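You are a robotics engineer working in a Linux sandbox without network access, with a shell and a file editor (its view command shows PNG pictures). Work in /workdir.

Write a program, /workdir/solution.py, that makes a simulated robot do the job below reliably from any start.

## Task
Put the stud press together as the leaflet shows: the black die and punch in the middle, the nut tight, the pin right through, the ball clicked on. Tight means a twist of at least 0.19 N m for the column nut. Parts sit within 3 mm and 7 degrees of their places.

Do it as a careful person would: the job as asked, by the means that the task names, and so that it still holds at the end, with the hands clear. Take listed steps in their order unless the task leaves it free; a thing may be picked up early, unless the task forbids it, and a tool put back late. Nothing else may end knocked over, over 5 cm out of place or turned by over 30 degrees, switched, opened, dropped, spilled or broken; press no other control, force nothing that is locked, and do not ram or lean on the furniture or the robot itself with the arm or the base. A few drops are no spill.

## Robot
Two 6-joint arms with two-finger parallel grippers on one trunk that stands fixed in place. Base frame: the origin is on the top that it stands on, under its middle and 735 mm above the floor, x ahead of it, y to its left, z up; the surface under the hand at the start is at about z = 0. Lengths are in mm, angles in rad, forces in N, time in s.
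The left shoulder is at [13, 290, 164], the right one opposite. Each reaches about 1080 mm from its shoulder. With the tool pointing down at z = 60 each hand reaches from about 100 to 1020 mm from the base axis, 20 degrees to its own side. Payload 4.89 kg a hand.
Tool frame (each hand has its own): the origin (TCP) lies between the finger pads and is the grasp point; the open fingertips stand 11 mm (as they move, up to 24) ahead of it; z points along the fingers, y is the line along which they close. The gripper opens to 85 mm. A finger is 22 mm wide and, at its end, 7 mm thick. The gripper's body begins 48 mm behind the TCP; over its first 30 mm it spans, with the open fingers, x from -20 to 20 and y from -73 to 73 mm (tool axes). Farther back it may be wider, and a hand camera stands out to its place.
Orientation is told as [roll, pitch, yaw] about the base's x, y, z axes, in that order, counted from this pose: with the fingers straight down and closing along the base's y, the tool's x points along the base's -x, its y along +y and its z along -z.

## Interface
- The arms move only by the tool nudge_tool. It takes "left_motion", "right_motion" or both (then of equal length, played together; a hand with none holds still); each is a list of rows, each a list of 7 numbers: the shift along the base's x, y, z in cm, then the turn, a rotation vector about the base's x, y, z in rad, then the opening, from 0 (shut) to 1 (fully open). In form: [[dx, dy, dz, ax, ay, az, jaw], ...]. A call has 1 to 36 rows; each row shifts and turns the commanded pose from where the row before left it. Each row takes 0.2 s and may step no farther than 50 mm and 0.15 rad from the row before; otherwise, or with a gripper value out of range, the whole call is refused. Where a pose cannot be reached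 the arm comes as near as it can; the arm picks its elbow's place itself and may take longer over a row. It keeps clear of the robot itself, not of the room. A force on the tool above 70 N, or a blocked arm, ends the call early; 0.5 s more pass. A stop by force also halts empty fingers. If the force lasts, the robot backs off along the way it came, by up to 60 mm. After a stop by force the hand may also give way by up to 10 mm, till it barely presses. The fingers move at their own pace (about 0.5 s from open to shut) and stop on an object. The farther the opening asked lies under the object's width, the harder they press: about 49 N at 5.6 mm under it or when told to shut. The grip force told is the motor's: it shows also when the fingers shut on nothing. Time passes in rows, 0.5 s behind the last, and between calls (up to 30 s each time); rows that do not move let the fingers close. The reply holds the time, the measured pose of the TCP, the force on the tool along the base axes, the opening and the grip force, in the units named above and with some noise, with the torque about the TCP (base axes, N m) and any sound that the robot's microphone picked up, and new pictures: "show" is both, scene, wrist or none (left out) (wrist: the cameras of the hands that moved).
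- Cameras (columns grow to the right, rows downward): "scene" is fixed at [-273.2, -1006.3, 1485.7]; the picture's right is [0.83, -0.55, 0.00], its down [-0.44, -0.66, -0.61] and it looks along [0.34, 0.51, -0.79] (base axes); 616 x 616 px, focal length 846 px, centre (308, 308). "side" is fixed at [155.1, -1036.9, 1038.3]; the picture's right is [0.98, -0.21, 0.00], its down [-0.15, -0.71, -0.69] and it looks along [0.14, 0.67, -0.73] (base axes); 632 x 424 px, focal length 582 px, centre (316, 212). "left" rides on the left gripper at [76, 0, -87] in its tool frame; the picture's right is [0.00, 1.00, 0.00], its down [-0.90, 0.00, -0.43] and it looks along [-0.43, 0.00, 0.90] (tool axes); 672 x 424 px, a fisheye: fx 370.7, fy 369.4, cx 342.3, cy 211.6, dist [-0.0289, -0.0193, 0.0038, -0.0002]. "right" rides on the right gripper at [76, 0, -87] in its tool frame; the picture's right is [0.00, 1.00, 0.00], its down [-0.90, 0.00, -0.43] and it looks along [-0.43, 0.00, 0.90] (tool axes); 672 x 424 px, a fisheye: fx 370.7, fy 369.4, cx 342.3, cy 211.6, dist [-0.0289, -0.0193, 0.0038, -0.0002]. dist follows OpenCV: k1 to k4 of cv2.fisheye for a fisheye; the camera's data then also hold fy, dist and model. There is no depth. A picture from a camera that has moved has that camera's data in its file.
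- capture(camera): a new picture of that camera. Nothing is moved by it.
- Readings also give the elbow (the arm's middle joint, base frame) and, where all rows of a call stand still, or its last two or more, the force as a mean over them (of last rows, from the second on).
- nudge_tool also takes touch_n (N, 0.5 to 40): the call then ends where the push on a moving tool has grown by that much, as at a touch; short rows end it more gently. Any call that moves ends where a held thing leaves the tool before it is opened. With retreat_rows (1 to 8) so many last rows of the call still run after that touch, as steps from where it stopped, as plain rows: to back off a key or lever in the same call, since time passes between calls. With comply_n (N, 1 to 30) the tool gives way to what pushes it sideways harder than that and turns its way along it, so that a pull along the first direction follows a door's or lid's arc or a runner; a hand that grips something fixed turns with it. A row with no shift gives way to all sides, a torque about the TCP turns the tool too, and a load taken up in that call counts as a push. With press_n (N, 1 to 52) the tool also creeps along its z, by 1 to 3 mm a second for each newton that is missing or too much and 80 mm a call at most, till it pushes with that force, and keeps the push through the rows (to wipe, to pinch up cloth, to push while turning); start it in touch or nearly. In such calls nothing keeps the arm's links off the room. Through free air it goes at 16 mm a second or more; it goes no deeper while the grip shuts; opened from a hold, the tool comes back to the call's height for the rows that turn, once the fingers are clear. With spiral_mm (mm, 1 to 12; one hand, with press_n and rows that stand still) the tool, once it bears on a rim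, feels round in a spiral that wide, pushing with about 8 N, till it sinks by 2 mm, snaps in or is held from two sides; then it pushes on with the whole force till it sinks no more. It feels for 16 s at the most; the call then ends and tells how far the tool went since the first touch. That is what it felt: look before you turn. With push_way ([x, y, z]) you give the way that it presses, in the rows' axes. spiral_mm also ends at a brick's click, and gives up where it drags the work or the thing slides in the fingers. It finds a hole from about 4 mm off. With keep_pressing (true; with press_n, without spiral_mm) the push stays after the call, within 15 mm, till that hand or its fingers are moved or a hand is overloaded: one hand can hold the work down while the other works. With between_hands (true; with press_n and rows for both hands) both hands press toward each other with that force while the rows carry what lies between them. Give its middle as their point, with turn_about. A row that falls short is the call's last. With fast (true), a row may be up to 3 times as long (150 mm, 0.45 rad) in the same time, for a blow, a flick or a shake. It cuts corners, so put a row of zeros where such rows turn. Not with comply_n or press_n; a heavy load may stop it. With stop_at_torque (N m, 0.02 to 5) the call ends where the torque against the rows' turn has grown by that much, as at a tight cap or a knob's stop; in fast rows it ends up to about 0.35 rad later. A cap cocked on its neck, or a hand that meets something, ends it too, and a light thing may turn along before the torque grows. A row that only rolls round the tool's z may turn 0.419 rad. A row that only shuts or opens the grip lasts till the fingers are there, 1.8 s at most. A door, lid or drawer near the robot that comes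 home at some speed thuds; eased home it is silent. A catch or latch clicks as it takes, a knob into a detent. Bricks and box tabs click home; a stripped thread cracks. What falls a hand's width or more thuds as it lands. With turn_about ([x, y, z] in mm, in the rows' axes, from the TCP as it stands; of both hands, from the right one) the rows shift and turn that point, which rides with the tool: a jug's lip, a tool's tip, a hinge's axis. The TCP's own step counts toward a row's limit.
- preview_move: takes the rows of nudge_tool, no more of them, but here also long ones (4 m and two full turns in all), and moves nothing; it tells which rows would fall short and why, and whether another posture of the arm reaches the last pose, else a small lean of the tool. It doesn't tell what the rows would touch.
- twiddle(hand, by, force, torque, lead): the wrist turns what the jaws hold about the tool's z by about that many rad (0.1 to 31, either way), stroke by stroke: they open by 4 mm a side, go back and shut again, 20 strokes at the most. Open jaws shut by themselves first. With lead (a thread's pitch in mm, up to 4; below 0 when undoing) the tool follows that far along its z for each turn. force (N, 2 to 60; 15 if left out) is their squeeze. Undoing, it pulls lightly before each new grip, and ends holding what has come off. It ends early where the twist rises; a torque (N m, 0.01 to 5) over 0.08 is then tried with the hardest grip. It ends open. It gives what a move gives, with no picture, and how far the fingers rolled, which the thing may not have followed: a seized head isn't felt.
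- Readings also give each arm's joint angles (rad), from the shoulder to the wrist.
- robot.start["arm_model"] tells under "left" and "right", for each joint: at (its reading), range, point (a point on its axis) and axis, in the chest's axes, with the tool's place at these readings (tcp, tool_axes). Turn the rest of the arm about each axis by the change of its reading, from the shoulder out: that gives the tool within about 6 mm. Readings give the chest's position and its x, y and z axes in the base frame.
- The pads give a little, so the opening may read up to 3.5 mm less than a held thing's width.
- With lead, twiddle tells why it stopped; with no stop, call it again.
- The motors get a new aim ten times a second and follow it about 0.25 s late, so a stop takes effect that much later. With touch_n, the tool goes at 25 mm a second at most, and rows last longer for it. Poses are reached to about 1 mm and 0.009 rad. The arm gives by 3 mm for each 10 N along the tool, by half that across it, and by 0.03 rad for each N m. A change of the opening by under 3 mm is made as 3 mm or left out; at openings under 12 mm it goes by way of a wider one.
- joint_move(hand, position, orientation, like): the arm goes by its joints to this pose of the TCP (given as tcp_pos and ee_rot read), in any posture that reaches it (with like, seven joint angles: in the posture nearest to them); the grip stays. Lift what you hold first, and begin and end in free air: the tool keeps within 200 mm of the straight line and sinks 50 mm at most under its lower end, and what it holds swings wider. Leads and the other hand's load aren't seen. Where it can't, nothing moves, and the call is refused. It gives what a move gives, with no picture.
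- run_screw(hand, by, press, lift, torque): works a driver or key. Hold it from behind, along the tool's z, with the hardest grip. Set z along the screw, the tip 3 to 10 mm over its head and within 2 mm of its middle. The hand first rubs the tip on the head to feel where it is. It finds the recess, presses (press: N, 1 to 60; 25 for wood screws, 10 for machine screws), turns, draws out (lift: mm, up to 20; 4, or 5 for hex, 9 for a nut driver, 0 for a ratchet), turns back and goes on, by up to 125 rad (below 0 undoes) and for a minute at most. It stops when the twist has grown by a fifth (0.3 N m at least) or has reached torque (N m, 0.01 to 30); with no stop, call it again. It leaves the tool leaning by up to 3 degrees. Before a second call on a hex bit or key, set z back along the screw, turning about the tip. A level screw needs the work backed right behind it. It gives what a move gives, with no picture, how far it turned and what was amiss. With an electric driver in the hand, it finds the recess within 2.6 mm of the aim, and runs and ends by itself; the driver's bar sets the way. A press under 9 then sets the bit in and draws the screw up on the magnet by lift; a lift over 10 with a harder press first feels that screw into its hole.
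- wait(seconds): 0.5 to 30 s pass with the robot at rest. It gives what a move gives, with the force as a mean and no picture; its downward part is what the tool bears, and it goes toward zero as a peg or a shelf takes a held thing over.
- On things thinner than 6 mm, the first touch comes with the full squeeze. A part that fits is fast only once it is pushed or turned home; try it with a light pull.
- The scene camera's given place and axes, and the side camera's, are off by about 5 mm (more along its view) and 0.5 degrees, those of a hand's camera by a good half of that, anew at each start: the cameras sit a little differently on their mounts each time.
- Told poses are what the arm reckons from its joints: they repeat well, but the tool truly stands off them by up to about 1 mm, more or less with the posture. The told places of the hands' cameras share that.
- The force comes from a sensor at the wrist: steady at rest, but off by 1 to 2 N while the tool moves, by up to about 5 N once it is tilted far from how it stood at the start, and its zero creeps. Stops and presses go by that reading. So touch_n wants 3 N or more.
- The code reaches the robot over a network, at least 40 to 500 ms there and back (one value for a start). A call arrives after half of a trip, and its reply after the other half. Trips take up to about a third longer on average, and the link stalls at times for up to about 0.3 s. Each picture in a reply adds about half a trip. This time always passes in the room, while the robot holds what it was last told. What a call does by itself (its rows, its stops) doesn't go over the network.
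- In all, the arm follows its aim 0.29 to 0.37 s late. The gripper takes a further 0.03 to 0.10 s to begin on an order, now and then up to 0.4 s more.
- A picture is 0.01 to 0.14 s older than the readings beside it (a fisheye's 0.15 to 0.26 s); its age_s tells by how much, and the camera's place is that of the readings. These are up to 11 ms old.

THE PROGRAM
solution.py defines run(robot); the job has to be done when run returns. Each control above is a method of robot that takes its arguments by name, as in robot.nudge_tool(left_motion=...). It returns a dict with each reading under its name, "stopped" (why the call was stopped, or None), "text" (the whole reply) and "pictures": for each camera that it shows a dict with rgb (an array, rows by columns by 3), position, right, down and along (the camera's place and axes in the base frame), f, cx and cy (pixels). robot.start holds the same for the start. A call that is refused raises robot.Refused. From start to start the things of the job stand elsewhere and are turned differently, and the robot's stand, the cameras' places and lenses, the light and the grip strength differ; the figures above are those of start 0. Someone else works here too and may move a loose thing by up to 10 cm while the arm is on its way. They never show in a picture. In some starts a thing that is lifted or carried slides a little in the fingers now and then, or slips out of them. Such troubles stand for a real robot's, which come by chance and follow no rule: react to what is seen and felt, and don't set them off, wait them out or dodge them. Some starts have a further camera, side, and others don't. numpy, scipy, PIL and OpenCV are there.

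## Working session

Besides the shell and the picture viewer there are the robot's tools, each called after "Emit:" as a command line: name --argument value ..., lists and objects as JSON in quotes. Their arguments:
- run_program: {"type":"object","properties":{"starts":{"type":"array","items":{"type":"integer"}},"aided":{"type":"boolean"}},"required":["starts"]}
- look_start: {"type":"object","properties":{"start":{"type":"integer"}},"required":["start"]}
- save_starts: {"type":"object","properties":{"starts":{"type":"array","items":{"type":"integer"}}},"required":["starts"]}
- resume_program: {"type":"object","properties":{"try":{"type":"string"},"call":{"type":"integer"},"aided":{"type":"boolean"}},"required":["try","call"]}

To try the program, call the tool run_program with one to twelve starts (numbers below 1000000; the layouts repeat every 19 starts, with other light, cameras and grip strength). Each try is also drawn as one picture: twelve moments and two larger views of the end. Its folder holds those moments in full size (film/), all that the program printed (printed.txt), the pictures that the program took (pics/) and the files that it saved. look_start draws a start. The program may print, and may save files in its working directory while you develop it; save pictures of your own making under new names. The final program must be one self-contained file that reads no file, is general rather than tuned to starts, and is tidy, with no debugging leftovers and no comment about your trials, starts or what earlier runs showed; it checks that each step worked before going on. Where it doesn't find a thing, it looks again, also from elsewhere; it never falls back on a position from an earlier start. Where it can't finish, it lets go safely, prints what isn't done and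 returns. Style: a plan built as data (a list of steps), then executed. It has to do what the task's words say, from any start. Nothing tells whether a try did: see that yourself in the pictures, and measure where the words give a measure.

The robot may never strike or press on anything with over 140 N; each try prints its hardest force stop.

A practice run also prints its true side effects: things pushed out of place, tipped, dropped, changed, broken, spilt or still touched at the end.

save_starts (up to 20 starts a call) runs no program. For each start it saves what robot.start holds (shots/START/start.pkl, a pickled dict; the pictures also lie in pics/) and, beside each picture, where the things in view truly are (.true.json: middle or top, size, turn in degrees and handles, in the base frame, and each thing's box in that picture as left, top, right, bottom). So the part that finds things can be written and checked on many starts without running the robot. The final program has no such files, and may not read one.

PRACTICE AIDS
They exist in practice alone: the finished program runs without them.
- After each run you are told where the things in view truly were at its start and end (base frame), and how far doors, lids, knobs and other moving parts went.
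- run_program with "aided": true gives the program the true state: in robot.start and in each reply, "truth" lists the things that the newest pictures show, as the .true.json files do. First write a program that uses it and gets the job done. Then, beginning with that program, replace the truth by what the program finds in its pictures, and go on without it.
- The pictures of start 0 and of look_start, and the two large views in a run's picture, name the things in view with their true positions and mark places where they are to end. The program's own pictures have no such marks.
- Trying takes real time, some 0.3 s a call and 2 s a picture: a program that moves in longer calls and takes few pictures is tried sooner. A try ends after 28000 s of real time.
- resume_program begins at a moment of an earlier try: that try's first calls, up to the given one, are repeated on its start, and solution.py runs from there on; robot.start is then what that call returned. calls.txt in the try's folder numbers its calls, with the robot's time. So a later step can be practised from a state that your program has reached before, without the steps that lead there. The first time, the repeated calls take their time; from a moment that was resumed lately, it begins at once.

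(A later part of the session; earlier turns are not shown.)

Emit:
run_program --starts '[20,24,25,26,27,28,33,42,48]' --aided true

```text
start 20: the program ran to its end; ended at 1108 s after 301 calls; force stops 0; side effects: none; picture: runs/022_start20/film.png
truly, at the start (base frame, mm): edge fence middle [208.0, 159.0, 28.0], turned 79.0 degrees; press head middle [373.0, 245.0, 48.0], turned 73.0 degrees; thick washer middle [330.0, 385.0, 23.0], turned -90.0 degrees; stud die middle [235.0, -195.0, 26.0], turned -90.0 degrees; return spring middle [208.0, 46.0, 23.0], turned 169.0 degrees; stud punch middle [355.0, -195.0, 43.0], turned -90.0 degrees; eyelet die middle [241.0, -283.0, 24.0], turned 61.0 degrees; return spring middle [220.0, -240.0, 23.0], turned 12.0 degrees; eyelet punch middle [375.0, -270.0, 43.0], turned -19.0 degrees; stud die middle [291.0, -60.0, 24.0], turned 3.0 degrees; return spring middle [505.0, -297.0, 23.0], turned 52.0 degrees; stud punch middle [328.0, -97.0, 43.0], turned 96.0 degrees; press lever middle [467.0, -170.0, 58.0], turned -90.0 degrees; pivot pin middle [449.0, -294.0, 27.0], turned 24.0 degrees; column nut middle [442.0, 404.0, 19.0], turned -166.0 degrees; handle ball middle [507.0, 363.0, 26.0], turned -166.0 degrees
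truly, at the end (base frame, mm): edge fence middle [378.0, 40.0, 46.0], turned 90.0 degrees; press head middle [404.0, 40.0, 123.0], turned -90.0 degrees; thick washer middle [459.0, 40.0, 159.0], turned -134.0 degrees; stud die middle [345.0, 92.0, 44.0], turned -78.0 degrees; return spring middle [346.0, -13.0, 114.0], turned -174.0 degrees; stud punch middle [346.0, 92.0, 106.0], turned -75.0 degrees; eyelet die middle [345.0, 40.0, 44.0], turned 69.0 degrees; return spring middle [346.0, 92.0, 114.0], turned -60.0 degrees; eyelet punch middle [346.0, 40.0, 106.0], turned 15.0 degrees; stud die middle [345.0, -12.0, 44.0], turned 54.0 degrees; return spring middle [346.0, 40.0, 114.0], turned 81.0 degrees; stud punch middle [346.0, -12.0, 106.0], turned 111.0 degrees; press lever middle [363.0, 40.0, 185.0], turned -89.0 degrees; pivot pin middle [402.0, 33.0, 147.0], turned 7.0 degrees; column nut middle [458.0, 40.0, 170.0], turned 15.0 degrees; handle ball middle [322.0, 40.0, 232.0], turned -168.0 degrees
Setback: the head is no longer where it was.
The press is assembled.

start 24: the program ran to its end; ended at 1100 s after 303 calls; force stops 0; side effects: none; picture: runs/022_start24/film.png
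truly, at the start (base frame, mm): edge fence middle [225.0, 138.0, 28.0], turned 26.0 degrees; press head middle [414.0, 155.0, 48.0], turned -90.0 degrees; thick washer middle [330.0, 285.0, 23.0], turned -90.0 degrees; stud die middle [235.0, -295.0, 26.0], turned -90.0 degrees; return spring middle [377.0, -445.0, 23.0], turned 2.0 degrees; stud punch middle [349.0, -318.0, 43.0], turned 11.0 degrees; eyelet die middle [218.0, -334.0, 20.0], turned 68.0 degrees; return spring middle [512.0, -414.0, 23.0], turned 38.0 degrees; eyelet punch middle [405.0, -370.0, 43.0], turned 122.0 degrees; stud die middle [235.0, -230.0, 26.0], turned -90.0 degrees; return spring middle [547.0, -391.0, 12.0], turned 94.0 degrees; stud punch middle [355.0, -230.0, 43.0], turned -90.0 degrees; press lever middle [456.0, -233.0, 58.0], turned 177.0 degrees; pivot pin middle [450.0, -394.0, 27.0], turned 24.0 degrees; column nut middle [386.0, 307.0, 19.0], turned 148.0 degrees; handle ball middle [492.0, 398.0, 14.0], turned 18.0 degrees
truly, at the end (base frame, mm): edge fence middle [378.0, -59.0, 46.0], turned -90.0 degrees; press head middle [404.0, -59.0, 123.0], turned -91.0 degrees; thick washer middle [459.0, -60.0, 159.0], turned -141.0 degrees; stud die middle [345.0, -112.0, 44.0], turned -77.0 degrees; return spring middle [345.0, -111.0, 114.0], turned 46.0 degrees; stud punch middle [345.0, -110.0, 106.0], turned 41.0 degrees; eyelet die middle [345.0, -60.0, 44.0], turned 42.0 degrees; return spring middle [345.0, -59.0, 114.0], turned 84.0 degrees; eyelet punch middle [346.0, -59.0, 106.0], turned 160.0 degrees; stud die middle [345.0, -8.0, 44.0], turned -71.0 degrees; return spring middle [346.0, -6.0, 114.0], turned 155.0 degrees; stud punch middle [347.0, -6.0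, 106.0], turned -69.0 degrees; press lever middle [363.0, -59.0, 185.0], turned -89.0 degrees; pivot pin middle [402.0, -66.0, 147.0], turned 171.0 degrees; column nut middle [458.0, -60.0, 170.0], turned -3.0 degrees; handle ball middle [322.0, -60.0, 232.0], turned 42.0 degrees
The press is assembled.

start 25: the program ran to its end; ended at 1063 s after 297 calls; force stops 0; side effects: none; picture: runs/022_start25/film.png
truly, at the start (base frame, mm): edge fence middle [233.0, 98.0, 28.0], turned 100.0 degrees; press head middle [352.0, 160.0, 48.0], turned 102.0 degrees; thick washer middle [330.0, 285.0, 23.0], turned -90.0 degrees; stud die middle [264.0, -298.0, 24.0], turned -171.0 degrees; return spring middle [391.0, -262.0, 23.0], turned 123.0 degrees; stud punch middle [355.0, -295.0, 43.0], turned -90.0 degrees; eyelet die middle [262.0, -382.0, 24.0], turned 162.0 degrees; return spring middle [534.0, -386.0, 23.0], turned -170.0 degrees; eyelet punch middle [348.0, -343.0, 43.0], turned 75.0 degrees; stud die middle [279.0, -180.0, 24.0], turned -14.0 degrees; return spring middle [275.0, -447.0, 23.0], turned -107.0 degrees; stud punch middle [345.0, -204.0, 43.0], turned 31.0 degrees; press lever middle [467.0, -270.0, 58.0], turned -90.0 degrees; pivot pin middle [449.0, -394.0, 27.0], turned 21.0 degrees; column nut middle [445.0, 323.0, 19.0], turned -142.0 degrees; handle ball middle [604.0, 297.0, 15.0], turned 83.0 degrees
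truly, at the end (base frame, mm): edge fence middle [378.0, -60.0, 46.0], turned 90.0 degrees; press head middle [404.0, -60.0, 123.0], turned -90.0 degrees; thick washer middle [459.0, -60.0, 159.0], turned -135.0 degrees; stud die middle [345.0, -112.0, 44.0], turned 82.0 degrees; return spring middle [346.0, -112.0, 114.0], turned 156.0 degrees; stud punch middle [346.0, -112.0, 106.0], turned -65.0 degrees; eyelet die middle [345.0, -60.0, 44.0], turned -159.0 degrees; return spring middle [346.0, -60.0, 114.0], turned -125.0 degrees; eyelet punch middle [345.0, -60.0, 106.0], turned 108.0 degrees; stud die middle [345.0, -8.0, 44.0], turned -6.0 degrees; return spring middle [346.0, -8.0, 114.0], turned -43.0 degrees; stud punch middle [346.0, -8.0, 106.0], turned 61.0 degrees; press lever middle [364.0, -60.0, 185.0], turned -89.0 degrees; pivot pin middle [402.0, -67.0, 147.0], turned 8.0 degrees; column nut middle [458.0, -60.0, 170.0], turned 58.0 degrees; handle ball middle [322.0, -61.0, 232.0], turned -30.0 degrees
The press is assembled.

start 26: the program ran to its end; ended at 1170 s after 349 calls; force stops 0; side effects: none; picture: runs/022_start26/film.png
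truly, at the start (base frame, mm): edge fence middle [111.0, 69.0, 7.0], turned -85.0 degrees; press head middle [400.0, 186.0, 48.0], turned 85.0 degrees; thick washer middle [280.0, 335.0, 23.0], turned -90.0 degrees; stud die middle [210.0, -228.0, 20.0], turned 158.0 degrees; return spring middle [447.0, -378.0, 23.0], turned -135.0 degrees; stud punch middle [305.0, -245.0, 43.0], turned -90.0 degrees; eyelet die middle [142.0, -265.0, 13.0], turned -134.0 degrees; return spring middle [135.0, -55.0, 8.0], turned -91.0 degrees; eyelet punch middle [321.0, -282.0, 43.0], turned 79.0 degrees; stud die middle [147.0, -128.0, 13.0], turned -160.0 degrees; return spring middle [469.0, 22.0, 23.0], turned -159.0 degrees; stud punch middle [232.0, -92.0, 43.0], turned -154.0 degrees; press lever middle [417.0, -220.0, 58.0], turned -90.0 degrees; pivot pin middle [400.0, -344.0, 27.0], turned 24.0 degrees; column nut middle [346.0, 359.0, 19.0], turned 89.0 degrees; handle ball middle [465.0, 353.0, 26.0], turned -2.0 degrees
truly, at the end (base frame, mm): edge fence middle [328.0, -9.0, 46.0], turned 90.0 degrees; press head middle [354.0, -10.0, 123.0], turned -90.0 degrees; thick washer middle [408.0, -9.0, 159.0], turned -123.0 degrees; stud die middle [295.0, -62.0, 44.0], turned -125.0 degrees; return spring middle [295.0, 42.0, 114.0], turned -74.0 degrees; stud punch middle [295.0, 42.0, 106.0], turned -59.0 degrees; eyelet die middle [295.0, -10.0, 44.0], turned -169.0 degrees; return spring middle [296.0, -62.0, 114.0], turned 83.0 degrees; eyelet punch middle [295.0, -10.0, 106.0], turned 109.0 degrees; stud die middle [295.0, 42.0, 44.0], turned -166.0 degrees; return spring middle [295.0, -11.0, 114.0], turned -110.0 degrees; stud punch middle [296.0,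 -62.0, 106.0], turned -157.0 degrees; press lever middle [313.0, -11.0, 185.0], turned -89.0 degrees; pivot pin middle [352.0, -17.0, 147.0], turned 9.0 degrees; column nut middle [408.0, -10.0, 170.0], turned -83.0 degrees; handle ball middle [271.0, -12.0, 232.0], turned -76.0 degrees
Setback: the spring cannot be fitted as it is held.
The press is assembled.

start 27: the program ran to its end; ended at 1216 s after 342 calls; force stops 0; side effects: none; picture: runs/022_start27/film.png
truly, at the start (base frame, mm): edge fence middle [281.0, 190.0, 28.0], turned -114.0 degrees; press head middle [431.0, 230.0, 48.0], turned -179.0 degrees; thick washer middle [330.0, 335.0, 23.0], turned -90.0 degrees; stud die middle [235.0, -245.0, 26.0], turned -90.0 degrees; return spring middle [246.0, -130.0, 23.0], turned 155.0 degrees; stud punch middle [355.0, -245.0, 43.0], turned -90.0 degrees; eyelet die middle [220.0, -276.0, 22.0], turned 24.0 degrees; return spring middle [427.0, -150.0, 23.0], turned -18.0 degrees; eyelet punch middle [374.0, -297.0, 43.0], turned 14.0 degrees; stud die middle [235.0, -180.0, 26.0], turned -90.0 degrees; return spring middle [293.0, -262.0, 23.0], turned -123.0 degrees; stud punch middle [355.0, -180.0, 43.0], turned -90.0 degrees; press lever middle [325.0, -439.0, 57.0], turned -81.0 degrees; pivot pin middle [450.0, -344.0, 27.0], turned 24.0 degrees; column nut middle [387.0, 376.0, 19.0], turned -176.0 degrees; handle ball middle [574.0, 466.0, 14.0], turned -160.0 degrees
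truly, at the end (base frame, mm): edge fence middle [378.0, -10.0, 46.0], turned -90.0 degrees; press head middle [404.0, -10.0, 123.0], turned -90.0 degrees; thick washer middle [459.0, -10.0, 159.0], turned -135.0 degrees; stud die middle [345.0, 43.0, 44.0], turned -75.0 degrees; return spring middle [345.0, -61.0, 114.0], turned 140.0 degrees; stud punch middle [346.0, 43.0, 106.0], turned -55.0 degrees; eyelet die middle [346.0, -10.0, 44.0], turned -131.0 degrees; return spring middle [345.0, -9.0, 114.0], turned -3.0 degrees; eyelet punch middle [346.0, -9.0, 106.0], turned 54.0 degrees; stud die middle [345.0, -62.0, 44.0], turned -99.0 degrees; return spring middle [346.0, 43.0, 114.0], turned -141.0 degrees; stud punch middle [346.0, -61.0, 106.0], turned -90.0 degrees; press lever middle [364.0, -9.0, 185.0], turned -90.0 degrees; pivot pin middle [402.0, -17.0, 147.0], turned 7.0 degrees; column nut middle [458.0, -10.0, 170.0], turned 19.0 degrees; handle ball middle [322.0, -9.0, 232.0], turned 19.0 degrees
Setback: the head has left the fingers.
The press is assembled.

start 28: the program ran to its end; ended at 1069 s after 311 calls; force stops 0; side effects: none; picture: runs/022_start28/film.png
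truly, at the start (base frame, mm): edge fence middle [187.0, 174.0, 25.0], turned 60.0 degrees; press head middle [421.0, 253.0, 48.0], turned -155.0 degrees; thick washer middle [330.0, 385.0, 23.0], turned -90.0 degrees; stud die middle [235.0, -195.0, 26.0], turned -90.0 degrees; return spring middle [247.0, -335.0, 23.0], turned 114.0 degrees; stud punch middle [355.0, -195.0, 43.0], turned -90.0 degrees; eyelet die middle [235.0, -260.0, 26.0], turned -90.0 degrees; return spring middle [391.0, -155.0, 23.0], turned -1.0 degrees; eyelet punch middle [388.0, -254.0, 43.0], turned -15.0 degrees; stud die middle [235.0, -130.0, 26.0], turned -90.0 degrees; return spring middle [245.0, -58.0, 23.0], turned -72.0 degrees; stud punch middle [355.0, -130.0, 43.0], turned -90.0 degrees; press lever middle [467.0, -170.0, 58.0], turned -90.0 degrees; pivot pin middle [449.0, -294.0, 27.0], turned 24.0 degrees; column nut middle [460.0, 467.0, 14.0], turned -149.0 degrees; handle ball middle [616.0, 382.0, 15.0], turned 94.0 degrees
truly, at the end (base frame, mm): edge fence middle [378.0, 40.0, 46.0], turned 90.0 degrees; press head middle [404.0, 40.0, 123.0], turned -90.0 degrees; thick washer middle [459.0, 41.0, 159.0], turned -135.0 degrees; stud die middle [346.0, 92.0, 44.0], turned -76.0 degrees; return spring middle [346.0, 93.0, 114.0], turned 144.0 degrees; stud punch middle [346.0, 93.0, 106.0], turned -62.0 degrees; eyelet die middle [345.0, 40.0, 44.0], turned -77.0 degrees; return spring middle [346.0, 41.0, 114.0], turned 42.0 degrees; eyelet punch middle [346.0, 41.0, 106.0], turned 20.0 degrees; stud die middle [345.0, -12.0, 44.0], turned -93.0 degrees; return spring middle [346.0, -12.0, 114.0], turned -77.0 degrees; stud punch middle [346.0, -11.0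, 106.0], turned -79.0 degrees; press lever middle [364.0, 40.0, 185.0], turned -90.0 degrees; pivot pin middle [402.0, 33.0, 147.0], turned 8.0 degrees; column nut middle [458.0, 40.0, 170.0], turned -41.0 degrees; handle ball middle [322.0, 40.0, 232.0], turned 27.0 degrees
The press is assembled.

start 33: the program ran to its end; ended at 1099 s after 319 calls; force stops 0; side effects: none; picture: runs/022_start33/film.png
truly, at the start (base frame, mm): edge fence middle [176.0, 191.0, 25.0], turned 0.0 degrees; press head middle [443.0, 202.0, 48.0], turned -68.0 degrees; thick washer middle [330.0, 335.0, 23.0], turned -90.0 degrees; stud die middle [266.0, -234.0, 20.0], turned 0.0 degrees; return spring middle [406.0, -328.0, 23.0], turned -157.0 degrees; stud punch middle [344.0, -262.0, 43.0], turned -81.0 degrees; eyelet die middle [262.0, -340.0, 24.0], turned 103.0 degrees; return spring middle [398.0, -400.0, 23.0], turned 12.0 degrees; eyelet punch middle [355.0, -310.0, 43.0], turned -90.0 degrees; stud die middle [282.0, -142.0, 24.0], turned 156.0 degrees; return spring middle [233.0, 40.0, 23.0], turned -28.0 degrees; stud punch middle [332.0, -161.0, 43.0], turned 134.0 degrees; press lever middle [467.0, -220.0, 58.0], turned -90.0 degrees; pivot pin middle [450.0, -344.0, 27.0], turned 24.0 degrees; column nut middle [469.0, 423.0, 10.0], turned 28.0 degrees; handle ball middle [584.0, 391.0, 14.0], turned -46.0 degrees
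truly, at the end (base frame, mm): edge fence middle [378.0, -9.0, 46.0], turned -90.0 degrees; press head middle [404.0, -10.0, 123.0], turned -90.0 degrees; thick washer middle [459.0, -10.0, 159.0], turned -137.0 degrees; stud die middle [345.0, -62.0, 44.0], turned 37.0 degrees; return spring middle [346.0, 43.0, 114.0], turned -113.0 degrees; stud punch middle [346.0, -61.0, 106.0], turned -69.0 degrees; eyelet die middle [346.0, -10.0, 44.0], turned 147.0 degrees; return spring middle [345.0, -9.0, 114.0], turned 59.0 degrees; eyelet punch middle [346.0, -9.0, 106.0], turned -55.0 degrees; stud die middle [346.0, 42.0, 44.0], turned -173.0 degrees; return spring middle [345.0, -61.0, 114.0], turned -30.0 degrees; stud punch middle [346.0, 43.0, 106.0], turned 154.0 degrees; press lever middle [364.0, -10.0, 185.0], turned -88.0 degrees; pivot pin middle [402.0, -17.0, 147.0], turned 8.0 degrees; column nut middle [458.0, -10.0, 170.0], turned -74.0 degrees; handle ball middle [322.0, -11.0, 232.0], turned -67.0 degrees
The press is assembled.

start 42: the program ran to its end; ended at 1006 s after 301 calls; force stops 0; side effects: none; picture: runs/022_start42/film.png
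truly, at the start (base frame, mm): edge fence middle [156.0, 181.0, 17.0], turned -118.0 degrees; press head middle [414.0, 205.0, 48.0], turned -90.0 degrees; thick washer middle [330.0, 335.0, 23.0], turned -90.0 degrees; stud die middle [235.0, -245.0, 26.0], turned -90.0 degrees; return spring middle [289.0, -152.0, 23.0], turned 14.0 degrees; stud punch middle [355.0, -245.0, 43.0], turned -90.0 degrees; eyelet die middle [331.0, -329.0, 24.0], turned -77.0 degrees; return spring middle [525.0, -414.0, 23.0], turned -115.0 degrees; eyelet punch middle [385.0, -335.0, 43.0], turned -142.0 degrees; stud die middle [235.0, -180.0, 26.0], turned -90.0 degrees; return spring middle [446.0, -439.0, 12.0], turned 65.0 degrees; stud punch middle [355.0, -180.0, 43.0], turned -90.0 degrees; press lever middle [559.0, -316.0, 53.0], turned -165.0 degrees; pivot pin middle [450.0, -344.0, 27.0], turned 24.0 degrees; column nut middle [429.0, 423.0, 10.0], turned 161.0 degrees; handle ball middle [591.0, 290.0, 15.0], turned -5.0 degrees
truly, at the end (base frame, mm): edge fence middle [378.0, -10.0, 46.0], turned -90.0 degrees; press head middle [404.0, -10.0, 123.0], turned -90.0 degrees; thick washer middle [459.0, -10.0, 159.0], turned -135.0 degrees; stud die middle [346.0, 42.0, 44.0], turned -76.0 degrees; return spring middle [346.0, -62.0, 114.0], turned 0.0 degrees; stud punch middle [346.0, 42.0, 106.0], turned -56.0 degrees; eyelet die middle [345.0, -10.0, 44.0], turned -32.0 degrees; return spring middle [346.0, 42.0, 114.0], turned -51.0 degrees; eyelet punch middle [346.0, -10.0, 106.0], turned -94.0 degrees; stud die middle [345.0, -62.0, 44.0], turned -92.0 degrees; return spring middle [346.0, -10.0, 114.0], turned -173.0 degrees; stud punch middle [346.0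, -62.0, 106.0], turned -88.0 degrees; press lever middle [363.0, -11.0, 185.0], turned -90.0 degrees; pivot pin middle [402.0, -18.0, 147.0], turned 171.0 degrees; column nut middle [458.0, -10.0, 170.0], turned 75.0 degrees; handle ball middle [321.0, -10.0, 232.0], turned -43.0 degrees
The press is assembled.

start 48: the program ran to its end; ended at 994 s after 299 calls; force stops 0; side effects: none; picture: runs/022_start48/film.png
truly, at the start (base frame, mm): edge fence middle [208.0, 57.0, 28.0], turned -79.0 degrees; press head middle [395.0, 154.0, 48.0], turned -31.0 degrees; thick washer middle [280.0, 285.0, 23.0], turned -90.0 degrees; stud die middle [185.0, -295.0, 26.0], turned -90.0 degrees; return spring middle [470.0, -98.0, 23.0], turned 146.0 degrees; stud punch middle [305.0, -295.0, 43.0], turned -90.0 degrees; eyelet die middle [258.0, -323.0, 24.0], turned 115.0 degrees; return spring middle [380.0, -452.0, 23.0], turned -20.0 degrees; eyelet punch middle [342.0, -338.0, 43.0], turned -96.0 degrees; stud die middle [185.0, -230.0, 26.0], turned -90.0 degrees; return spring middle [313.0, -490.0, 12.0], turned -26.0 degrees; stud punch middle [305.0, -230.0, 43.0], turned -90.0 degrees; press lever middle [417.0, -270.0, 58.0], turned -90.0 degrees; pivot pin middle [400.0, -394.0, 27.0], turned 24.0 degrees; column nut middle [391.0, 371.0, 10.0], turned 16.0 degrees; handle ball middle [562.0, 359.0, 15.0], turned -87.0 degrees
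truly, at the end (base frame, mm): edge fence middle [328.0, -60.0, 46.0], turned -90.0 degrees; press head middle [354.0, -60.0, 123.0], turned -90.0 degrees; thick washer middle [409.0, -60.0, 159.0], turned -150.0 degrees; stud die middle [295.0, -112.0, 44.0], turned -107.0 degrees; return spring middle [296.0, -112.0, 114.0], turned 175.0 degrees; stud punch middle [296.0, -113.0, 106.0], turned -74.0 degrees; eyelet die middle [296.0, -60.0, 44.0], turned 149.0 degrees; return spring middle [296.0, -60.0, 114.0], turned 22.0 degrees; eyelet punch middle [296.0, -60.0, 106.0], turned -51.0 degrees; stud die middle [295.0, -8.0, 44.0], turned -99.0 degrees; return spring middle [295.0, -8.0, 114.0], turned 126.0 degrees; stud punch middle [296.0, -8.0, 106.0], turned -75.0 degrees; press lever middle [313.0, -60.0, 185.0], turned -90.0 degrees; pivot pin middle [352.0, -68.0, 147.0], turned 8.0 degrees; column nut middle [408.0, -60.0, 170.0], turned -87.0 degrees; handle ball middle [272.0, -60.0, 232.0], turned 169.0 degrees
The press is assembled.
```

```bash
cd /workdir && for s in 20 24 25 26 27 28 33 42 48; do echo "== $s"; grep -n '!!\|STOP\|False\|put_down\|hand_over\|heard' runs/022_start$s/log.txt | cut -c1-170 | grep -v "twist at the wrist\|touch" | head -24; done
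```

```text
== 20
55:  291 #84 !! pick_up the head is no longer where it was
198: 1075 #290     heard snap
== 24
191: 1018 #273 hand_over right width 30.80 [449.1 -193.4 250.7] 71 cpu0.5
199: 1068 #292     heard snap
== 25
194: 1030 #285     heard snap
== 26
46:  256 #83 hand_over right width 14.10 [489.7 -209.2 170.8] 47 cpu0.8
111:  663 #176 is_seated spring False ['v072'] like 0.00 off [173.7 30.9 -90.6] drift [0.2 -0.3 0.2 -0.4] cpu0.3
112:  675 #179 is_seated spring False ['v073', 'v074'] like 0.00 off [173.7 30.9 -90.6] drift [-0.5 0.5 0.0 -1.7] cpu0.5
122:  733 #194 is_seated spring False ['v080'] like 0.70 off [-0.2 0.1 -0.4] drift [-0.7 -0.5 -0.1 6.5] cpu0.2
130:  788 #208 put_down [204.0 139.9 84.7] cpu0.3
131:  788 #208 !! hand_over the spring cannot be fitted as it is held
132:  788 #208 !! make_ready the spring cannot be fitted as it is held
141:  846 #226 is_seated spring False ['v092'] like 0.43 off [-0.2 0.2 0.0] drift [0.1 -0.3 0.1 0.3] cpu0.3
219: 1137 #337     heard snap
== 27
22:  189 #54 hand_over left width 22.00 [331.0 38.5 187.2] 42 cpu0.4
60:  331 #101     STOP stopped in row 5 (left hand): the held thing left the tool; the commanded pose is now the measured one  _m
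61:  333 #101 !! line_up the head has left the fingers
62:  333 #101 !! fit_in the head has left the fingers
202: 1142 #313 hand_over right width 32.40 [444.1 -194.0 163.1] 77 cpu0.4
210: 1186 #331     heard snap
== 28
196: 1039 #300     heard snap
== 33
47:  283 #83 is_seated fence False ['v043'] like 0.00 off [-200.9 200.7 -19.7] drift [-0.2 0.1 0.2 -0.7] cpu0.2
193: 1025 #289 hand_over right width 32.50 [439.4 -199.5 248.9] 81 cpu0.5
201: 1070 #308     heard snap
== 42
194:  967 #287     heard snap
201:  993 #297 is_seated pin False ['v122'] like 0.08 off [-1.0 -1.2 -0.2] drift [0.2 0.4 0.0 -0.8] cpu0.2
== 48
33:  206 #66 is_seated brass die False ['v037'] like 0.00 off [-110.3 -181.9 -18.7] drift [0.1 0.2 0.3 -0.2] cpu0.2
194:  956 #285     heard snap
201:  981 #295 is_seated pin False ['v124'] like 0.22 off [-0.1 0.5 -0.3] drift [-0.1 -0.4 0.1 3.0] cpu0.3
```

View /workdir/runs/022_start27/film.png

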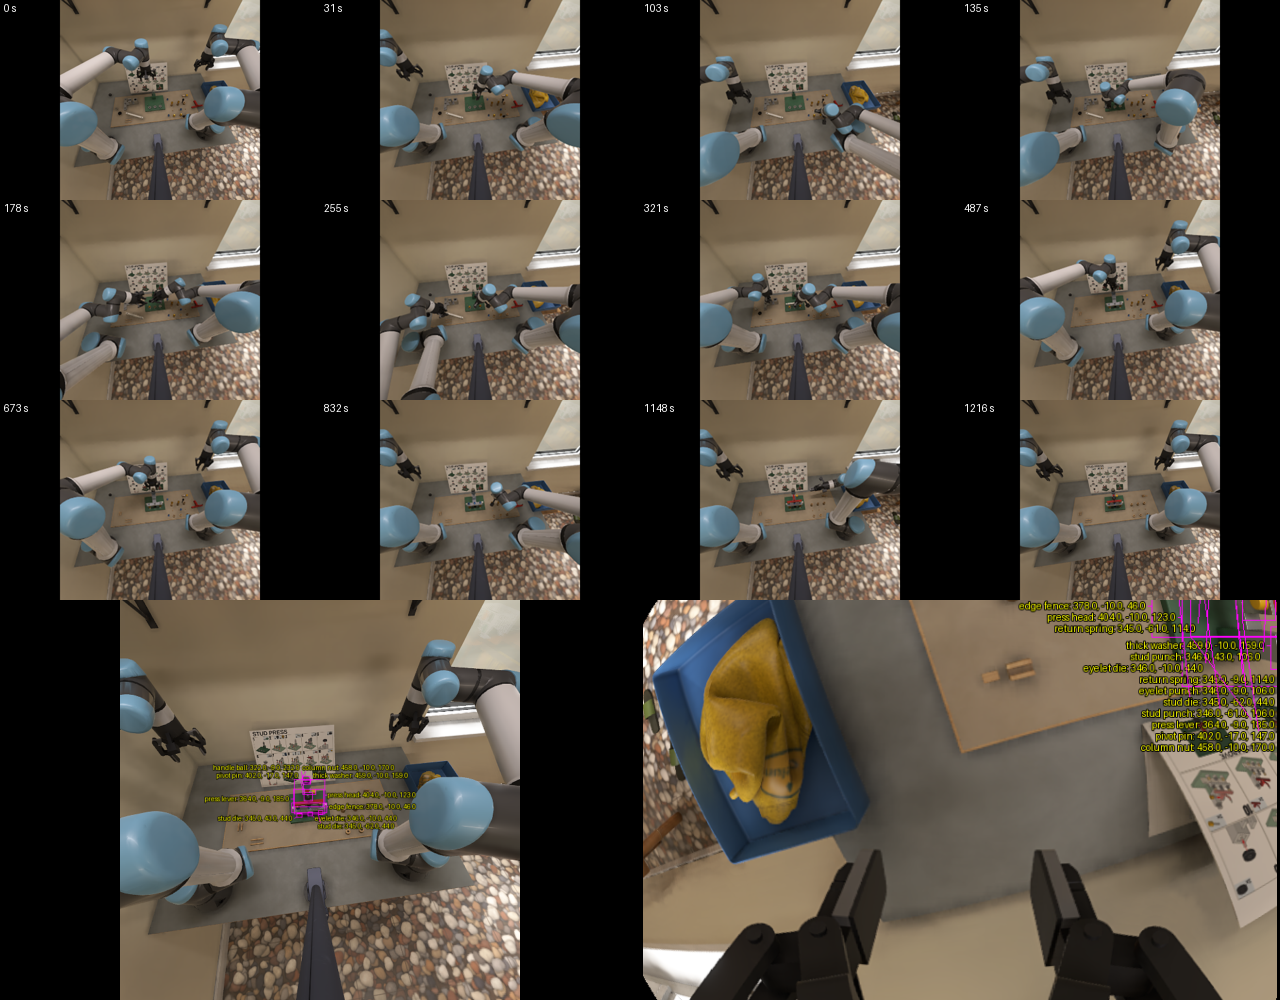

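```bash
cd /workdir && sed -n 103,150p runs/022_start26/log.txt | cut -c1-200; echo; sed -n 40,54p runs/022_start33/log.txt | cut -c1-200; echo; sed -n 27,38p runs/022_start48/log.txt | cut -c1-200; echo; sed -n 55,72p runs/022_start27/log.txt | cut -c1-200
```

```text
  635 #163 examine spring ['v068', 'v069'] [469.1 21.3 23.2] moved 2.31 tilt 0 [0.91] cpu0.9
  635 #163 choose_pick left lean 0 w 16 cost 0.18 mid [0.0 -0.0 19.1] rel 0 cpu0.2
  641 #165     like 0.90
  644 #167 reach_in corr [-0.7 0.5 -0.1] miss [0.1 -0.3 0.3]  cpu0.0
  649 #169 pick_up width 16.80 F [-1.0 0.0 -0.5] cpu0.2
  653 #170 measure_hold v071 d [-1.2 -0.1 3.6] rot -0.01 sup 0.81 cpu0.2
  653 #170 line_up drift [0.4 0.4 0.3 1.0] short 0.00 lean 0 yaw -0.78 cpu0.8
  659 #174     touch off [0.3 -0.6 0.6] F [-0.5 -0.1 1.1] w 16.80 stopped in row 7 (left hand): the force on the tool changed  
  663 #176 is_seated spring False ['v072'] like 0.00 off [173.7 30.9 -90.6] drift [0.2 -0.3 0.2 -0.4] cpu0.3
  675 #179 is_seated spring False ['v073', 'v074'] like 0.00 off [173.7 30.9 -90.6] drift [-0.5 0.5 0.0 -1.7] cpu0.5
  691 #182 examine spring ['v075', 'v076', 'v077'] [298.9 -11.3 112.0] moved 4.74 tilt 106 [0.7] cpu3.7
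  691 #182 choose_pick right lean 34 w 16 cost 1.15 mid [-4.7 -0.0 25.1] rel 45 cpu2.8
  703 #184     like 0.58
  707 #186 reach_in corr [-0.5 1.0 -0.0] miss [-0.5 -0.3 -0.2]  cpu0.0
  711 #188 pick_up width 16.80 F [0.8 0.2 -1.9] cpu0.1
  715 #189 measure_hold v079 d [-1.5 0.5 -0.8] rot -0.09 sup 0.44 cpu0.2
  715 #189 line_up drift [-0.4 0.1 0.1 -0.4] short 0.00 lean 45 yaw 1.05 cpu0.6
  719 #191     touch off [0.4 -0.3 2.8] F [1.1 -0.7 -1.4] w 16.80 stopped in row 6 (right hand): the force on the tool changed 
  729 #192     spiral off [0.3 -0.8 -0.1] F [1.4 -3.8 -0.6] w 16.80 stopped in row 3 (right hand): it sank and bears again, or i 
  733 #194 is_seated spring False ['v080'] like 0.70 off [-0.2 0.1 -0.4] drift [-0.7 -0.5 -0.1 6.5] cpu0.2
  739 #196 is_seated spring True ['v081', 'v082'] like 0.94 off [-0.2 0.2 -1.3] drift [-0.8 -0.6 -0.1 8.2] cpu0.5
  739 #196 == STEP 9 spring rss 319
  749 #198 examine spring ['v083', 'v084'] [133.3 -54.9 8.4] moved 1.73 tilt 90 [0.68] cpu1.4
  749 #198 choose_pick right lean 5 w 16 cost 0.40 mid [3.3 -0.0 20.8] rel 90 cpu9.3
  767 #200     like 0.76
  770 #202 reach_in corr [0.4 -0.1 0.4] miss [0.0 -0.4 -0.6]  cpu0.0
  775 #204 pick_up width 15.90 F [-0.6 -0.2 -0.5] cpu0.2
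  788 #208 put_down [204.0 139.9 84.7] cpu0.3
  788 #208 !! hand_over the spring cannot be fitted as it is held
  788 #208 !! make_ready the spring cannot be fitted as it is held
  814 #213 examine spring ['v086', 'v087', 'v088', 'v089'] [203.8 137.9 19.4] moved 1.20 tilt 90 [0.61] cpu3.8
  814 #213 choose_pick left lean 45 w 16 cost 1.15 mid [-4.7 -0.0 25.1] rel 45 cpu0.8
  823 #215     like 0.56
  827 #217 reach_in corr [0.2 0.3 -0.0] miss [-0.3 0.3 -0.1]  cpu0.0
  831 #219 pick_up width 15.60 F [-3.1 1.6 -0.3] cpu0.2
  836 #220 measure_hold v091 d [0.2 0.1 -0.1] rot -0.02 sup 0.68 cpu0.2
  836 #220 line_up drift [0.3 -0.6 0.1 5.9] short 0.00 lean 45 yaw -1.30 cpu0.5
  842 #224     touch off [0.0 0.4 -0.1] F [-0.3 -0.7 0.5] w 15.60 stopped in row 7 (left hand): the force on the tool changed  
  846 #226 is_seated spring False ['v092'] like 0.43 off [-0.2 0.2 0.0] drift [0.1 -0.3 0.1 0.3] cpu0.3
  857 #229 is_seated spring True ['v093', 'v094'] like 0.91 off [-0.0 0.2 -1.2] drift [-0.9 -0.4 0.0 2.4] cpu0.5
  857 #229 == STEP 10 brass punch rss 319
  866 #231 examine brass punch ['v095', 'v096'] [303.9 -244.5 43.2] moved 1.85 tilt 0 [0.85] cpu1.1
  866 #231 choose_pick right lean 0 w 19 cost 0.12 mid [0.0 0.0 36.9] rel 0 cpu0.3
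  871 #233     like 0.87
  875 #235 reach_in corr [-0.8 -0.8 -0.4] miss [-0.6 -0.1 -0.0]  cpu0.0
  879 #237 pick_up width 19.50 F [-0.8 -0.6 -1.2] cpu0.1
  882 #238 measure_hold v098 d [-0.8 0.9 -0.3] rot 0.32 sup 0.60 cpu0.2
  882 #238 line_up drift [-0.9 -0.7 0.0 0.4] short 0.00 lean 0 yaw 1.05 cpu0.6

  240 #72     like 0.89
  244 #74 reach_in corr [-0.3 0.0 0.1] miss [0.0 -0.4 -0.5]  cpu0.0
  249 #76 pick_up width 14.00 F [0.0 -0.1 -1.6] cpu0.1
  256 #78 measure_hold v042 d [1.6 0.9 -0.4] rot 0.59 sup 0.70 cpu0.2
  256 #78 line_up drift [1.2 1.9 0.2 3.1] short 0.00 lean 14 yaw -1.57 cpu0.5
  261 #80     touch off [-0.2 -0.1 1.5] F [0.6 -0.7 2.6] w 14.00 stopped in row 13 (left hand): the force on the tool changed 
  279 #81     spiral off [-0.4 1.2 1.2] F [2.2 -9.1 6.8] w 14.00  
  283 #83 is_seated fence False ['v043'] like 0.00 off [-200.9 200.7 -19.7] drift [-0.2 0.1 0.2 -0.7] cpu0.2
  295 #86 is_seated fence True ['v044', 'v045'] like 0.77 off [0.2 0.6 0.9] drift [-1.4 -1.1 0.1 -0.4] cpu0.4
  295 #86 == STEP 4 head rss 320
  300 #87 is_seated brass die True ['v046'] like 0.92 off [0.5 0.9 -0.6] drift [-1.8 -2.4 0.4 -4.1] cpu0.2
  300 #87 is_seated black die True ['v046'] like 0.95 off [0.2 0.6 -0.4] drift [-1.8 -2.4 0.4 -4.1] cpu0.2
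  300 #87 is_seated brass die True ['v046'] like 0.92 off [-0.6 0.0 0.4] drift [-1.8 -2.4 0.4 -4.1] cpu0.2
  300 #87 is_seated fence True ['v046'] like 0.81 off [-0.0 1.0 0.7] drift [-1.8 -2.4 0.4 -4.1] cpu0.2
  308 #89 examine head ['v047', 'v048'] [444.3 202.3 47.7] moved 0.64 tilt 0 [0.62] cpu3.7

  185 #56     like 0.76
  188 #58 reach_in corr [-0.0 0.5 0.0] miss [0.1 0.1 -0.3]  cpu0.0
  193 #60 pick_up width 21.60 F [0.4 0.6 -0.6] cpu0.1
  196 #61 measure_hold v036 d [0.4 -0.5 -0.2] rot 0.01 sup 0.80 cpu0.2
  196 #61 line_up drift [-0.1 -0.5 0.2 1.4] short 0.00 lean 15 yaw 1.05 cpu0.4
  202 #64     touch off [-0.0 0.4 -0.7] F [0.2 0.0 1.2] w 21.60 stopped in row 12 (right hand): the force on the tool change 
  206 #66 is_seated brass die False ['v037'] like 0.00 off [-110.3 -181.9 -18.7] drift [0.1 0.2 0.3 -0.2] cpu0.2
  212 #68 is_seated brass die True ['v038', 'v039'] like 0.77 off [0.7 0.0 -0.5] drift [0.8 1.3 0.3 -0.0] cpu0.4
  212 #68 == STEP 3 fence rss 320
  216 #69 is_seated brass die True ['v040'] like 0.89 off [-0.3 0.8 -0.1] drift [0.4 0.9 0.1 -0.3] cpu0.2
  216 #69 is_seated black die True ['v040'] like 0.95 off [0.4 0.8 -0.7] drift [0.4 0.9 0.1 -0.3] cpu0.2
  216 #69 is_seated brass die True ['v040'] like 0.91 off [0.2 0.1 -0.5] drift [0.4 0.9 0.1 -0.3] cpu0.2

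  312 #93 examine head ['v046', 'v047'] [431.8 229.3 48.1] moved 0.52 tilt 0 [0.69] cpu3.6
  312 #93 choose_pick left lean 0 w 36.60 cost 0.12 mid [-0.3 0.0 30.0] rel 0 cpu0.2
  319 #95     like 0.70
  323 #97 reach_in corr [0.1 0.4 -0.4] miss [0.3 -0.5 0.0]  cpu0.0
  328 #99 pick_up width 36.70 F [0.4 0.0 -6.1] cpu0.1
  331 #101     STOP stopped in row 5 (left hand): the held thing left the tool; the commanded pose is now the measured one  _m
  333 #101 !! line_up the head has left the fingers
  333 #101 !! fit_in the head has left the fingers
  378 #105 examine head ['v051', 'v052'] [434.8 191.1 47.9] moved 0.22 tilt 0 [0.71] cpu40.5
  378 #105 examine head ['v051', 'v052'] [434.8 191.1 47.9] moved 139.36 tilt 0 [0.71] cpu104.9
  378 #105 choose_pick left lean 0 w 36.60 cost 0.12 mid [0.3 0.0 30.0] rel 0 cpu0.3
  417 #107     like 0.65
  421 #109 reach_in corr [0.2 -0.1 0.2] miss [0.4 -0.9 0.5]  cpu0.0
  426 #111 pick_up width 36.70 F [0.1 0.3 -5.5] cpu0.2
  436 #113 measure_hold v054 d [-0.9 0.2 0.4] rot -0.03 sup 0.58 cpu0.4
  436 #113 line_up drift [1.5 -0.2 0.6 0.7] short 0.00 lean 0 yaw -3.14 cpu0.7
  453 #118     touch off [-0.1 -0.1 -0.2] F [0.1 -0.1 -4.6] w 36.70 stopped in row 13 (left hand): the force on the tool changed 
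  456 #120 is_seated head True ['v055'] like 0.61 off [-0.2 0.5 -0.7] drift [-0.2 -0.1 0.2 0.0] cpu0.2
```

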